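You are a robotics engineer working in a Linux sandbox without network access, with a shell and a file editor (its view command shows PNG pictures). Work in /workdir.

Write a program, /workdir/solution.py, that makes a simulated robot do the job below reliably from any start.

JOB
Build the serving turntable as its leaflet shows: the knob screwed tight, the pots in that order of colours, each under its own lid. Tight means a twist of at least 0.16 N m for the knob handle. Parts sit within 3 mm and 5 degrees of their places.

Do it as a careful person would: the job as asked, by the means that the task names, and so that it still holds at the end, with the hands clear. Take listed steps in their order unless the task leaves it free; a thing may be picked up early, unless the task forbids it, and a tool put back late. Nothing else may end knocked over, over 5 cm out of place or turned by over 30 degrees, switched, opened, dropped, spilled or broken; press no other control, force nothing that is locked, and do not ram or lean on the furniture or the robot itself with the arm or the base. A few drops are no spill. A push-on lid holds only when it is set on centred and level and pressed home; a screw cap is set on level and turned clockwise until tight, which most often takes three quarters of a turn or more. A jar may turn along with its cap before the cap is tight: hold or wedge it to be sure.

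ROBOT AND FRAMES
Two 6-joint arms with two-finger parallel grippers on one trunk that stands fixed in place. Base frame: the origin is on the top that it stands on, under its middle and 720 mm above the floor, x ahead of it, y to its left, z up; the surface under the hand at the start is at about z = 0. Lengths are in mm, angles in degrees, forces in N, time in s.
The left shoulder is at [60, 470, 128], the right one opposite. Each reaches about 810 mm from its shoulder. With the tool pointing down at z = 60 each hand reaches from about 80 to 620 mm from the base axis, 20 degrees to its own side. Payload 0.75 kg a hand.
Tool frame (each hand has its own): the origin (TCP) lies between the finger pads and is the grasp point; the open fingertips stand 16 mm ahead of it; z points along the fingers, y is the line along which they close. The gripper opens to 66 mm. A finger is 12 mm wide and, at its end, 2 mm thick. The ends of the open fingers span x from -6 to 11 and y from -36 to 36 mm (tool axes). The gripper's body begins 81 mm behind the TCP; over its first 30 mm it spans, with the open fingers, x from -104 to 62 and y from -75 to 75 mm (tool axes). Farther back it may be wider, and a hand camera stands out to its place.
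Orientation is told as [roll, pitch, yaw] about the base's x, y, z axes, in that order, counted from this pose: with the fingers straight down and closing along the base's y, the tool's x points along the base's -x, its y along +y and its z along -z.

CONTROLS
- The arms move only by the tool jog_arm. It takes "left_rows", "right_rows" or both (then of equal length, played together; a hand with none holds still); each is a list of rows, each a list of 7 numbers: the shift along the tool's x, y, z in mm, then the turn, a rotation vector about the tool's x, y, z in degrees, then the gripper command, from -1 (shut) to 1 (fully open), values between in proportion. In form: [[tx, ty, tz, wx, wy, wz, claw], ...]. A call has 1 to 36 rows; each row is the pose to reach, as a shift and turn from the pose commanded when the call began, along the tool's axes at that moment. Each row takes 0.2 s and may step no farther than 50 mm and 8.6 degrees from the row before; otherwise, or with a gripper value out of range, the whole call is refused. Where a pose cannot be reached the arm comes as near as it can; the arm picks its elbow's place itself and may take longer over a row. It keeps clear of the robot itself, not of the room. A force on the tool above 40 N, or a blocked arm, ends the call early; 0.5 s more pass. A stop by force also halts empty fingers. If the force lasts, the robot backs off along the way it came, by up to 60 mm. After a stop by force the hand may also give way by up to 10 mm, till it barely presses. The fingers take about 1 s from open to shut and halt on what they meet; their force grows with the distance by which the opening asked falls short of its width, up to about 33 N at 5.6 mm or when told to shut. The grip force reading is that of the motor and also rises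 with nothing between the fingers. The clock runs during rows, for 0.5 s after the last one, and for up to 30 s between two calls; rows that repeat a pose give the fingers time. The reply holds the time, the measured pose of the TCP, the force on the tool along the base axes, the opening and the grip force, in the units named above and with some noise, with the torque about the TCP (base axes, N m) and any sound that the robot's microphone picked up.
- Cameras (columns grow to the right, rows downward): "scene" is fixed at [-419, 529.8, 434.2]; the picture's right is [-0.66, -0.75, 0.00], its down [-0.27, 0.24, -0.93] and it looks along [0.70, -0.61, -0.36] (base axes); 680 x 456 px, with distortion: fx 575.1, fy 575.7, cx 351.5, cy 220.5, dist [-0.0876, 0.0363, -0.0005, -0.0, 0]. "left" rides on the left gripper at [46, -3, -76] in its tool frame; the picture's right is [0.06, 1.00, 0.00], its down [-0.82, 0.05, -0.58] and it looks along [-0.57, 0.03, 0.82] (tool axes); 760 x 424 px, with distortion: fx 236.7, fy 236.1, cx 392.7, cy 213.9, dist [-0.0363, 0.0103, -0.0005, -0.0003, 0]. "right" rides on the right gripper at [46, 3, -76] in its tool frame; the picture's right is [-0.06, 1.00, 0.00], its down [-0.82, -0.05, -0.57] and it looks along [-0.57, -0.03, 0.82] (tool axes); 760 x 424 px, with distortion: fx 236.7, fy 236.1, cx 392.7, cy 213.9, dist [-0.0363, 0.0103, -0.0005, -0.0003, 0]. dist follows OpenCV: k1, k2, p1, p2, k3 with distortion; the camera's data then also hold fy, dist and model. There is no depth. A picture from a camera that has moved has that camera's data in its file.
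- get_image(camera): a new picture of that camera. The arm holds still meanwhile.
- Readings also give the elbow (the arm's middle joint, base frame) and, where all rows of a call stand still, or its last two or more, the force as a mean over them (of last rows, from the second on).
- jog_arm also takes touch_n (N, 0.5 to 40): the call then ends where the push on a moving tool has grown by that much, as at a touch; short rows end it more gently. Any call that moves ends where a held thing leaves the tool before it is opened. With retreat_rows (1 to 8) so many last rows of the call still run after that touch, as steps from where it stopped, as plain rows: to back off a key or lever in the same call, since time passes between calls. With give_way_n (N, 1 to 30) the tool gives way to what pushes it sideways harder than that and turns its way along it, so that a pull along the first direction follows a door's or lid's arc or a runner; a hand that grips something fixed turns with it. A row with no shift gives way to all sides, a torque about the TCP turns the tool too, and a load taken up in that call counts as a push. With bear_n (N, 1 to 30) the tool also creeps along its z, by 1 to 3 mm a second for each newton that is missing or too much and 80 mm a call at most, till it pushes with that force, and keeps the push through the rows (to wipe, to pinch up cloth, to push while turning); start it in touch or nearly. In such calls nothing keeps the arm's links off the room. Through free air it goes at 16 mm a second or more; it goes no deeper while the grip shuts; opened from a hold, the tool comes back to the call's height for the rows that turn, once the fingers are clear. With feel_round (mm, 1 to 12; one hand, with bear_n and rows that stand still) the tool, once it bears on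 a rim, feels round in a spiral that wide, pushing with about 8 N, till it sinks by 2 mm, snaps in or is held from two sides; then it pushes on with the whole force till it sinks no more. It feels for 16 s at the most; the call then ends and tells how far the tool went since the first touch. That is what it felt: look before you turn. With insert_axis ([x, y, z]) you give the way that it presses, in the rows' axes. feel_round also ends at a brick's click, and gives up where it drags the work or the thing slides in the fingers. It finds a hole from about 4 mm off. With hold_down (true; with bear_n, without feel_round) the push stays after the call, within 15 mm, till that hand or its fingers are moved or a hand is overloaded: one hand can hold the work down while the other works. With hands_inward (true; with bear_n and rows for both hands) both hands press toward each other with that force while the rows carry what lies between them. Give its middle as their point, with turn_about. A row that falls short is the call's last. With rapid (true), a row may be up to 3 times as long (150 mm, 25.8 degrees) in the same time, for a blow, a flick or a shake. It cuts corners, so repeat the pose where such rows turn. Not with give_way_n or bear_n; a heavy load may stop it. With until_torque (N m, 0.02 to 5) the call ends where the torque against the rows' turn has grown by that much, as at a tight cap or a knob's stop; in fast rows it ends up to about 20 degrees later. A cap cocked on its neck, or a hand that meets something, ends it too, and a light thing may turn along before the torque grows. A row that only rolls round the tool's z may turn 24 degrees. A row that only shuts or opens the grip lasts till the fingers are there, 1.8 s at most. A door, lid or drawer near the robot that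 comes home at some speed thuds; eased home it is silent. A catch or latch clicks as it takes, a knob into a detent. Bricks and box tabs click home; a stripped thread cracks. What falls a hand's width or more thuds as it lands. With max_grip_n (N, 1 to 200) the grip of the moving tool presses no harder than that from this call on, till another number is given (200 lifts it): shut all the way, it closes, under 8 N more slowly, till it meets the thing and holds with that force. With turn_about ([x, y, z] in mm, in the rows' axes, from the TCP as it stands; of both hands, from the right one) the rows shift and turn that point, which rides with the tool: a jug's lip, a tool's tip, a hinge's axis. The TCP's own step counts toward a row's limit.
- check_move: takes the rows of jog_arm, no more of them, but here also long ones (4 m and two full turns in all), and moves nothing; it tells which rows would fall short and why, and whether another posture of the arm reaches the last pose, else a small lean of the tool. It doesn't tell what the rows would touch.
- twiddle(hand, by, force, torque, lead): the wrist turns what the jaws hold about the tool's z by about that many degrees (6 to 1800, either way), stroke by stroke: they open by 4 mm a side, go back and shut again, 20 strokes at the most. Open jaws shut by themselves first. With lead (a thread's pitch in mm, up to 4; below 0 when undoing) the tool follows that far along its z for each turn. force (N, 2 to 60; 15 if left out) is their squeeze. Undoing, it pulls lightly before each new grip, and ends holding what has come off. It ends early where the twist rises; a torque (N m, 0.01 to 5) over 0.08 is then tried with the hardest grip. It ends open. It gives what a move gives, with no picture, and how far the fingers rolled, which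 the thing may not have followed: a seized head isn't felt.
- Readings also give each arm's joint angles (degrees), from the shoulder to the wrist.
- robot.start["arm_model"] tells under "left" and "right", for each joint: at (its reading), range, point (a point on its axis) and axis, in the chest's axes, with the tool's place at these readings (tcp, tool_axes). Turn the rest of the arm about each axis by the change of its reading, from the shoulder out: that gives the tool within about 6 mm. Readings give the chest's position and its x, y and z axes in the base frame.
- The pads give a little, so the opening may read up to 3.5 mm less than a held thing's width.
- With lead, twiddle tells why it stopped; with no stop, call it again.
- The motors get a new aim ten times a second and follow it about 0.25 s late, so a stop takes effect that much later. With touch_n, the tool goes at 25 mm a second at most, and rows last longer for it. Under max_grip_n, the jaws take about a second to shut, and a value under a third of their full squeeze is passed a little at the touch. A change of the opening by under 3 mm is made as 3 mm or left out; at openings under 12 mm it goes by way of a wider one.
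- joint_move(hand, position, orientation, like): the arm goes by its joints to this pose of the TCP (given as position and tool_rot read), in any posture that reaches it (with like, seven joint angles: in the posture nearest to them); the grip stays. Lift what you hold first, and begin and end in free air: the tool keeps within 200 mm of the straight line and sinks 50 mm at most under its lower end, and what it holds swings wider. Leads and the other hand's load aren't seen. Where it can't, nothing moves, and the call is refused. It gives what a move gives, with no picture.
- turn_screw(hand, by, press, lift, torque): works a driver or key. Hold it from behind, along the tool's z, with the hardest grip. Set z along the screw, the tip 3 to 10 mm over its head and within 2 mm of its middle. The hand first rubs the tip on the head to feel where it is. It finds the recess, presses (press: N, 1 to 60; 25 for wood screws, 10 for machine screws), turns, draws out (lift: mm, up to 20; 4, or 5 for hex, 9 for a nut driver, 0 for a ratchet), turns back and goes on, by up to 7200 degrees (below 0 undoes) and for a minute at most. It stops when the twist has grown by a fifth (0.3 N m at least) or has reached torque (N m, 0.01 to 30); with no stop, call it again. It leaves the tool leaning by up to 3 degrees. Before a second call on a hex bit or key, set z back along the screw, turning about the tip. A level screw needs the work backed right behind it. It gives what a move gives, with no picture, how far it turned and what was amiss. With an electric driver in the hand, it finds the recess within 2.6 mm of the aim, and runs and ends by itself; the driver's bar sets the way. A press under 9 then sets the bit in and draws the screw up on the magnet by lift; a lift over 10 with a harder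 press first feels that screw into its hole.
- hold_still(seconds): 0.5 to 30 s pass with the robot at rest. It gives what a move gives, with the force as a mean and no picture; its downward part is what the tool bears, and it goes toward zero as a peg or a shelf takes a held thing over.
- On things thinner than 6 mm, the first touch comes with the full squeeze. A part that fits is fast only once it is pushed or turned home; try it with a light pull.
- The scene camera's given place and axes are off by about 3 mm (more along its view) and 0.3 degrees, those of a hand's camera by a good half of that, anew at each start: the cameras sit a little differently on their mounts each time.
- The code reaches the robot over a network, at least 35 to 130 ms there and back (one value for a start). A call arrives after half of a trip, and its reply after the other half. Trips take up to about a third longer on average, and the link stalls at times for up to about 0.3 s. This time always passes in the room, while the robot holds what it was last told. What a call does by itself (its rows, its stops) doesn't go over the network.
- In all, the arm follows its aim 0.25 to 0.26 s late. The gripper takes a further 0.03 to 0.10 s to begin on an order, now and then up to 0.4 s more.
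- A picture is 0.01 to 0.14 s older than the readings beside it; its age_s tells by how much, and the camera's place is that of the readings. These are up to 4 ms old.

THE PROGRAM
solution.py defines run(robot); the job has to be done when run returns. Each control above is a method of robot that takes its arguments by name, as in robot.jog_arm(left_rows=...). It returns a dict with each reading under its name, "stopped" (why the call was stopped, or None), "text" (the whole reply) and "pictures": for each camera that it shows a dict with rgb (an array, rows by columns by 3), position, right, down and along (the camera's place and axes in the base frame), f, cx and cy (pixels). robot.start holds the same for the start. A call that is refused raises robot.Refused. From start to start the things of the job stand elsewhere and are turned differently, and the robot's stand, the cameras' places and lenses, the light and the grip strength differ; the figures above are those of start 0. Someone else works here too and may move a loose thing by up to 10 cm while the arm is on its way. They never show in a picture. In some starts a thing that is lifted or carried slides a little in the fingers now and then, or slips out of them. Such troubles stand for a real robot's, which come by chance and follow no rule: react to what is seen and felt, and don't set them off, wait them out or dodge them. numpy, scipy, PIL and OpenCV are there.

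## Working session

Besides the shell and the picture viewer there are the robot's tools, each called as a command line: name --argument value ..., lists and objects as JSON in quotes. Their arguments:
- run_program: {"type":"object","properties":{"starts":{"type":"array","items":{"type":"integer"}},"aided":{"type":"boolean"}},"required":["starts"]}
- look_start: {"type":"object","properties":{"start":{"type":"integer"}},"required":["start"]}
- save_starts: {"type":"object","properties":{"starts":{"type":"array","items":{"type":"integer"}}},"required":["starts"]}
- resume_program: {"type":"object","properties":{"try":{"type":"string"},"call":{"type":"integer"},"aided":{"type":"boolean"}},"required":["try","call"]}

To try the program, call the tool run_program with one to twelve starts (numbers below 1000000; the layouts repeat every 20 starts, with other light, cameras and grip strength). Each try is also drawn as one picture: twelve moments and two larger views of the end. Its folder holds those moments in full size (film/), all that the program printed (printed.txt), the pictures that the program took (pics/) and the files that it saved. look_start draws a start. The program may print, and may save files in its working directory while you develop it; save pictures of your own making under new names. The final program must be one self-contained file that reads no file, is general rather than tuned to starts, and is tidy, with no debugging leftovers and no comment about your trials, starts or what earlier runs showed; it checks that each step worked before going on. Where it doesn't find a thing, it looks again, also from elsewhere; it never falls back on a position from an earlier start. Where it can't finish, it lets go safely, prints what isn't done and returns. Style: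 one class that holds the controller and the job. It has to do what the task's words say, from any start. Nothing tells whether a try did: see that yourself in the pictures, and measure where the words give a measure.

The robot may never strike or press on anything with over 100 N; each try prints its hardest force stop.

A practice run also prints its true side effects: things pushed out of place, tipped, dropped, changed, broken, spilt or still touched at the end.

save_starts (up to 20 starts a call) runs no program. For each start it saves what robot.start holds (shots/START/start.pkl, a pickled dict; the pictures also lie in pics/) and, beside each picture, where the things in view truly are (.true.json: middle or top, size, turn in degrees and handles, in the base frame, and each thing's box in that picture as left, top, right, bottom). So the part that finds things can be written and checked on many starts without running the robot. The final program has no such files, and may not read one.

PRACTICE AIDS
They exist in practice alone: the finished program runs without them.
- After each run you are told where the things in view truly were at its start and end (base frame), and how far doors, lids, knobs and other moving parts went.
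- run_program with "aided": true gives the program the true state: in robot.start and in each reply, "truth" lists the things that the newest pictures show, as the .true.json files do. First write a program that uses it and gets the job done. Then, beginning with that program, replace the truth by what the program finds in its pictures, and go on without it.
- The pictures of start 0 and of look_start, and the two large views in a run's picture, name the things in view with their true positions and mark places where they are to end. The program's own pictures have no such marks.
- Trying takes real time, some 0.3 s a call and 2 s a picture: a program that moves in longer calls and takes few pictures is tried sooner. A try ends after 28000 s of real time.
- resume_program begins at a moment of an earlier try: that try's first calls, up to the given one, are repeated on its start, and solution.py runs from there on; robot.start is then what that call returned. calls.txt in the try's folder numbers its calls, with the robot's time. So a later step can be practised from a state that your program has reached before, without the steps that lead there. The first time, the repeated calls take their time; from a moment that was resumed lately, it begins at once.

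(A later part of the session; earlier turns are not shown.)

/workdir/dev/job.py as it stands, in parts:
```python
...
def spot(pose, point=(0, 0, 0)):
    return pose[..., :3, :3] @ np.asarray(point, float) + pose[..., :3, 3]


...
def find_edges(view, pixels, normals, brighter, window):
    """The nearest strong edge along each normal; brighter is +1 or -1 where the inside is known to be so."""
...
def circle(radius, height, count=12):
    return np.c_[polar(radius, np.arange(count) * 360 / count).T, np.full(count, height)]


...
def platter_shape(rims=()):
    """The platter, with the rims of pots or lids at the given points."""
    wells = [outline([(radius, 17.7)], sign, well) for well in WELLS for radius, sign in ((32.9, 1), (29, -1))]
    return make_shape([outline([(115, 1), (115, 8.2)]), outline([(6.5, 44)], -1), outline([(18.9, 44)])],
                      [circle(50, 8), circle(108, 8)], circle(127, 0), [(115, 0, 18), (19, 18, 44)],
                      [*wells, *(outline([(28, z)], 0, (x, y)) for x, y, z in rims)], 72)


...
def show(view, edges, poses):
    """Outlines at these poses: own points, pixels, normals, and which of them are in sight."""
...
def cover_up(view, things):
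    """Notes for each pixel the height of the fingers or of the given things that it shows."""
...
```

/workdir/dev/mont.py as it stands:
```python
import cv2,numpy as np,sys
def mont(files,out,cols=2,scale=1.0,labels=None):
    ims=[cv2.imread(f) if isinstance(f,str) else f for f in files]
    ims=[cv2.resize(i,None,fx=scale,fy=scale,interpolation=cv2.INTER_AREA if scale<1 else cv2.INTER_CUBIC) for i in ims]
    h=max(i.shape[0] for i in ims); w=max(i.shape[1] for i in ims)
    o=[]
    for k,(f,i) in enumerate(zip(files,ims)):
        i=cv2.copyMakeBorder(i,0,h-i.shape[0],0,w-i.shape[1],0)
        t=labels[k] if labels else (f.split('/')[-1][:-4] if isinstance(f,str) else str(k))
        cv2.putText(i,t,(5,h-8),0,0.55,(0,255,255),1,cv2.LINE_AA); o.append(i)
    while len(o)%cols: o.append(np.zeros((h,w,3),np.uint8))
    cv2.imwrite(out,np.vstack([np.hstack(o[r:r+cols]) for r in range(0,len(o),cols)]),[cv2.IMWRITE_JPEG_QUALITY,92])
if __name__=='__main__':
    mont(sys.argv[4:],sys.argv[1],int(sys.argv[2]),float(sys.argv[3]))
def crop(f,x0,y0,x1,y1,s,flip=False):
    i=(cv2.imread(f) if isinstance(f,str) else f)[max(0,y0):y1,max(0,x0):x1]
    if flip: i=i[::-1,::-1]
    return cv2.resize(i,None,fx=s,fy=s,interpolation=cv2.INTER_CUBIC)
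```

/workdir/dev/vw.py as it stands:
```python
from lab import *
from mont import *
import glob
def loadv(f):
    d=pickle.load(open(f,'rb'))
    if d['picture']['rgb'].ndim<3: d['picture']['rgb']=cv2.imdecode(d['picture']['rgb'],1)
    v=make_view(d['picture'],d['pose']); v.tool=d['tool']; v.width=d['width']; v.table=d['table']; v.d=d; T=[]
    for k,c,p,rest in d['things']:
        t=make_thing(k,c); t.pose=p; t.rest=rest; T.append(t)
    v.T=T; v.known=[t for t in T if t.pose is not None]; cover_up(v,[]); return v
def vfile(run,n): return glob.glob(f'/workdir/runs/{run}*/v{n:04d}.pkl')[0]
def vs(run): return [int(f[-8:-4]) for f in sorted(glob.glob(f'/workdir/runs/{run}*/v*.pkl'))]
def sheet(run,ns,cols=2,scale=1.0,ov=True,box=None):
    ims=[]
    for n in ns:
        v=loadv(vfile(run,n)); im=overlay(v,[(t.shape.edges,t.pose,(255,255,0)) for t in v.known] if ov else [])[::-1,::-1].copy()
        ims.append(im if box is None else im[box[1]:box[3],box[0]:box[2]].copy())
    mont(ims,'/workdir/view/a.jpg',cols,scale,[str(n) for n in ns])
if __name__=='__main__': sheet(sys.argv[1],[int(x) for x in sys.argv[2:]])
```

```bash
cd /workdir/dev; python p1.py; cd ..; awk '/=== STEP 359/,0' runs/020_start0/log.txt | grep -E "platter|STEP|SETB" | grep -v "^{" | cut -c1-130 | head -70
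```

```text
375 0.75 rim 27/30(-0.1) hub 8/11(+0.3) outF 41/55(-0.0) inF 51/59(-0.2) outO 8/18(-0.6) inO 0/0 tops 33/34(+0.3) [0.15, -0.08, -0.58]
383 0.77 rim 30/35(-0.1) hub 1/3(-0.8) outF 37/51(-0.0) inF 36/36(-0.3) outO 13/15(+0.2) inO 0/0 tops 25/29(-0.2) [0.17, -0.15, -0.58]
428 0.63 rim 15/16(-0.0) hub 1/3(+0.4) outF 11/13(-0.0) inF 13/13(-0.1) outO 22/36(+0.2) inO 1/1(+0.7) tops 46/66(+0.2) [0.17, -0.13, -0.7]
452 0.66 rim 19/19(-0.2) hub 1/6(-0.2) outO 19/34(-0.4) inO 0/3(+1.5) tops 38/42(+0.0) [0.11, -0.04, -0.7]
462 0.64 rim 27/27(+0.1) hub 0/0 outO 20/46(+0.1) inO 1/1(+0.4) tops 50/61(+0.1) [0.12, -0.02, -0.48]
508 0.52 rim 11/13(+0.1) hub 8/11(+0.2) outO 28/56(-0.1) inO 3/3(+0.6) tops 17/30(+0.5) [0.15, -0.07, -0.81]
548 0.50 rim 19/22(+0.2) hub 2/5(+1.2) outO 16/54(+0.4) inO 1/1(+0.9) tops 47/78(+0.2) [0.12, -0.02, -0.61]
576 0.46 rim 22/24(-0.1) hub 7/7(-0.0) outO 32/66(-0.4) inO 14/29(+0.8) tops 52/115(+0.0) [0.13, -0.02, -0.6]
=== STEP 359 placed 8 real 600
[368|652s]   see platter [348.4 -86.8  41.7] seen 0.29 sup 0.67 like 0.55 tilt 0.1 d=[-1.9  1.6 -0.3]
[375|661s]   see platter [348.6 -86.4  42. ] seen 0.37 sup 0.74 like 0.56 tilt 0.4 d=[ 0.2  0.4 -0. ]
=== STEP 375 placed 9 real 625
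[383|674s]   see platter [348.7 -86.3  41.8] seen 0.31 sup 0.77 like 0.46 tilt 0.0 d=[ 0.   0.1 -0.2]
[393|686s]   see platter [348.7 -86.7  41.8] seen 0.43 sup 0.76 like 0.58 tilt 0.2 d=[ 0.  -0.4 -0.2]
=== STEP 393 placed 10 real 648
[402|701s]   see platter [348.9 -87.   42. ] seen 0.14 sup 0.75 like 0.57 tilt 0.2 d=[ 0.2 -0.3 -0. ]
[412|712s]   see platter [348.6 -86.   41.9] seen 0.18 sup 0.74 like 0.59 tilt 0.5 d=[-0.3  1.  -0.1]
=== STEP 412 placed 11 real 673
[421|729s]   see platter [349.  -86.5  41.7] seen 0.16 sup 0.64 like 0.45 tilt 0.2 d=[ 0.4 -0.4 -0.3]
[428|738s]   see platter [349.6 -87.2  42.2] seen 0.22 sup 0.63 like 0.53 tilt 0.4 d=[ 0.7 -0.7  0.2]
=== STEP 428 placed 12 real 698
[430|743s]   see platter [349.4 -87.   42. ] seen 0.18 sup 0.74 like 0.61 tilt 0.4 d=[-0.2  0.2  0. ]
[436|753s]   see platter [348.1 -87.3  41.9] seen 0.19 sup 0.65 like 0.60 tilt 0.9 d=[-1.3 -0.3 -0.1]
=== STEP 436 placed 12 real 716
[445|770s]   see platter [348.3 -87.2  41.8] seen 0.13 sup 0.73 like 0.40 tilt 0.3 d=[ 0.2  0.2 -0.2]
[452|778s]   see platter [349.3 -86.6  41.6] seen 0.15 sup 0.67 like 0.41 tilt 0.3 d=[ 1.   0.5 -0.4]
=== STEP 452 placed 13 real 741
[462|794s]   see platter [349.7 -86.3  42.3] seen 0.19 sup 0.63 like 0.47 tilt 0.4 d=[0.4 0.3 0.3]
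[468|802s]   see platter [348.6 -86.6  41.7] seen 0.26 sup 0.59 like 0.51 tilt 0.3 d=[-1.1 -0.2 -0.3]
=== STEP 468 placed 14 real 765
[477|817s]   see platter [348.7 -86.3  41.4] seen 0.15 sup 0.56 like 0.59 tilt 0.3 d=[ 0.1  0.3 -0.6]
[489|831s]   see platter [349.  -86.3  42. ] seen 0.22 sup 0.57 like 0.55 tilt 0.5 d=[ 0.3 -0.  -0. ]
=== STEP 489 placed 15 real 795
[494|838s] SETBACK the yellow lid is not where it was
=== STEP 495 placed 15 real 802
[497|842s]   see platter none
[499|844s]   see platter none
[508|858s]   see platter [348.6 -86.3  41.2] seen 0.16 sup 0.53 like 0.53 tilt 0.3 d=[-0.3 -0.  -0.8]
[520|872s]   see platter [348.7 -86.5  41.2] seen 0.17 sup 0.58 like 0.49 tilt 0.3 d=[ 0.1 -0.2 -0.8]
=== STEP 520 placed 16 real 836
[533|893s]   see platter [348.3 -86.6  42.6] seen 0.16 sup 0.52 like 0.40 tilt 0.8 d=[-0.4 -0.1  0.6]
[546|915s]   see platter [348.8 -86.8  41.2] seen 0.15 sup 0.54 like 0.39 tilt 0.4 d=[ 0.5 -0.2 -0.8]
=== STEP 546 placed 17 real 901
[548|918s]   see platter [348.7 -86.8  41.6] seen 0.23 sup 0.51 like 0.53 tilt 0.6 d=[-0.1  0.1 -0.4]
[556|931s]   see platter none
=== STEP 556 placed 17 real 928
[565|946s]   see platter none
[568|950s]   see platter none
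[568|950s] SETBACK the platter is not where it was
=== STEP 574 placed 17 real 956
[576|966s]   see platter [349.7 -86.6  41.1] seen 0.33 sup 0.54 like 0.58 tilt 0.6 d=[ 1.   0.2 -0.9]
[576|966s]   FIND platter [349.4 -86.6  41.1] seen 0.29 sup 0.55 like 0.57 tilt 0.8
[584|978s]   FIND platter [352.1 -86.7  39. ] seen 0.13 sup 0.51 like 0.48 tilt 0.6
[588|986s]   FIND platter [349.7 -86.8  41.5] seen 0.25 sup 0.67 like 0.59 tilt 1.0
[592|992s]   FIND platter [349.6 -87.   40.9] seen 0.28 sup 0.56 like 0.56 tilt 0.9
[598|1002s]   FIND platter [349.  -87.2  41.9] seen 0.22 sup 0.56 like 0.48 tilt 0.4
[601|1008s]   FIND platter [350.2 -88.1  40.6] seen 0.13 sup 0.51 like 0.49 tilt 0.5
[603|1010s]   FIND platter [349.7 -86.3  41. ] seen 0.12 sup 0.57 like 0.43 tilt 0.1
```

```bash
cd /workdir/dev; cat > p2.py <<'E'
from vw import *
def loaded(v):
    P=v.T[2]; pots=[(t,l) for t,l in zip(v.T[3:8],v.T[8:13]) if t.rest[2,3]>5]
    return [spot(np.linalg.inv(P.pose)@t.pose,(0,0,42+2*(l.rest[2,3]>5))) for t,l in pots]
if __name__=='__main__':
  ims=[]
  for n in [int(x) for x in sys.argv[2:]]:
    v=loadv(vfile(sys.argv[1],n)); P=v.T[2]
    cover_up(v,[t for t in v.known if t is not P]); sh=platter_shape(loaded(v))
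    r=fit(v,sh.edges,P.pose,(50,50,1.5,.3,.3,20),(5,3,2,2))
    _,px,nm,seen=show(v,sh.edges,r.pose); m,f=find_edges(v,px,nm,sh.edges.brighter,2); ok=f&(abs(((m-px)*nm).sum(1))<0.9)
    im=cv2.resize(v.picture['rgb'][...,::-1][:,130:630],None,fx=2,fy=2,interpolation=cv2.INTER_CUBIC)
    for q,s,o in zip((px-(130,0)+.5)*2,seen,ok): 
        cv2.circle(im,tuple(q.astype(int).tolist()),2 if s else 1,((0,255,0) if o else (0,0,255)) if s else (255,255,255),-1)
    ims.append(im[::-1,::-1].copy())
  mont(ims,'/workdir/view/a.jpg',2,0.9,sys.argv[2:])
E
python p2.py 020_start0 556 565 576 445
```

```text
(no output)
```

View /workdir/view/a.jpg

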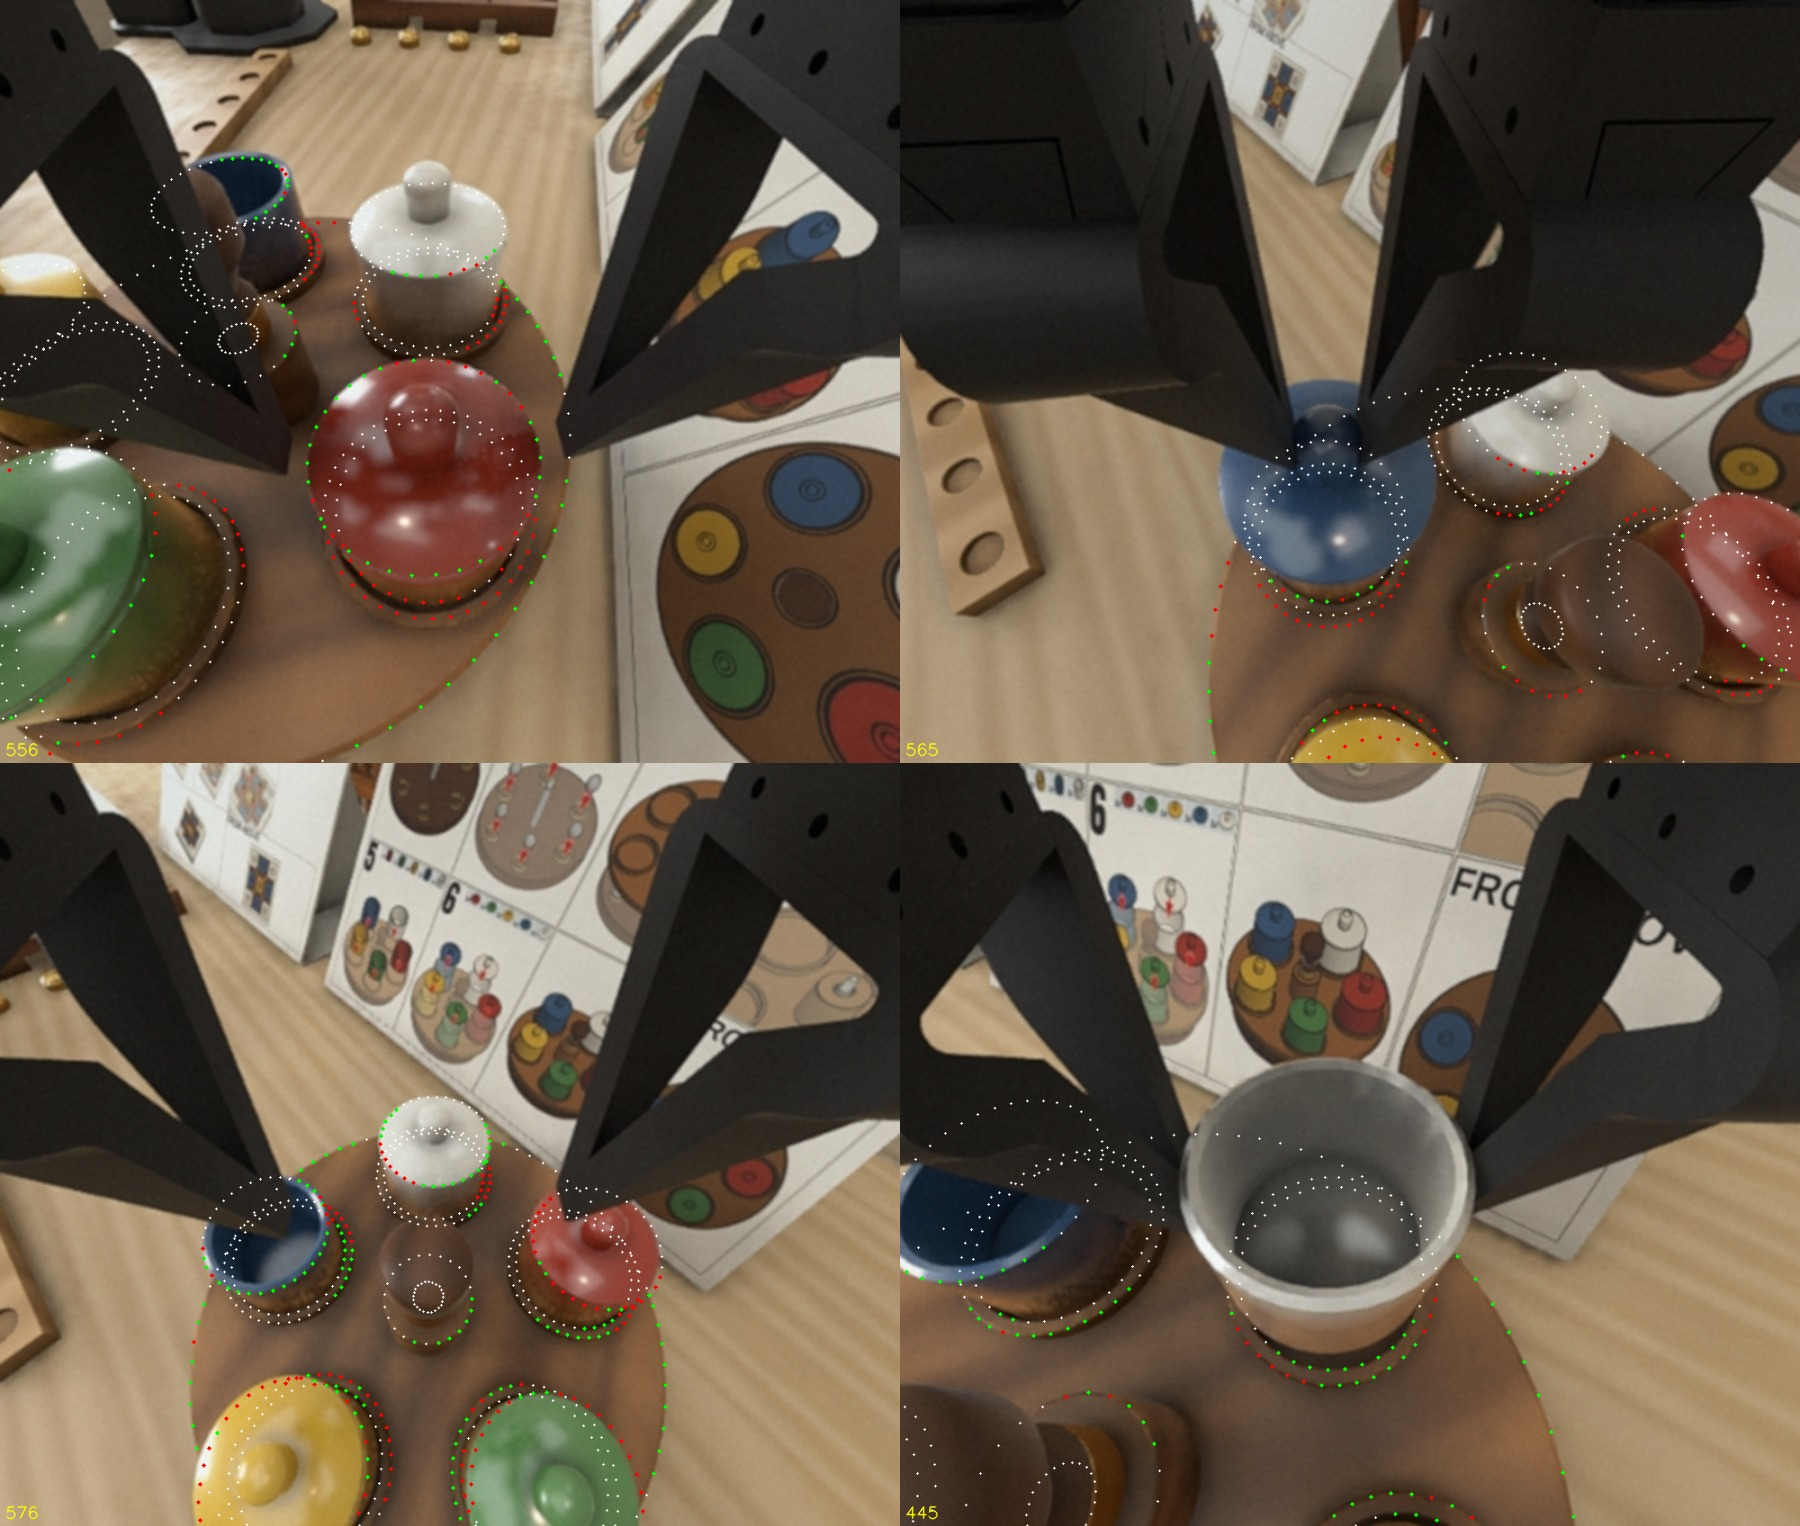

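```bash
cd /workdir/dev; python - <<'E'
from vw import *
v=loadv(vfile('020_start0',445))
im=v.picture['rgb'][...,::-1][::-1,::-1]
c=im[10:190,230:520]
cv2.imwrite('/workdir/view/a.jpg',cv2.resize(c,None,fx=4,fy=4,interpolation=cv2.INTER_LANCZOS4))
E
```

```text
(no output)
```

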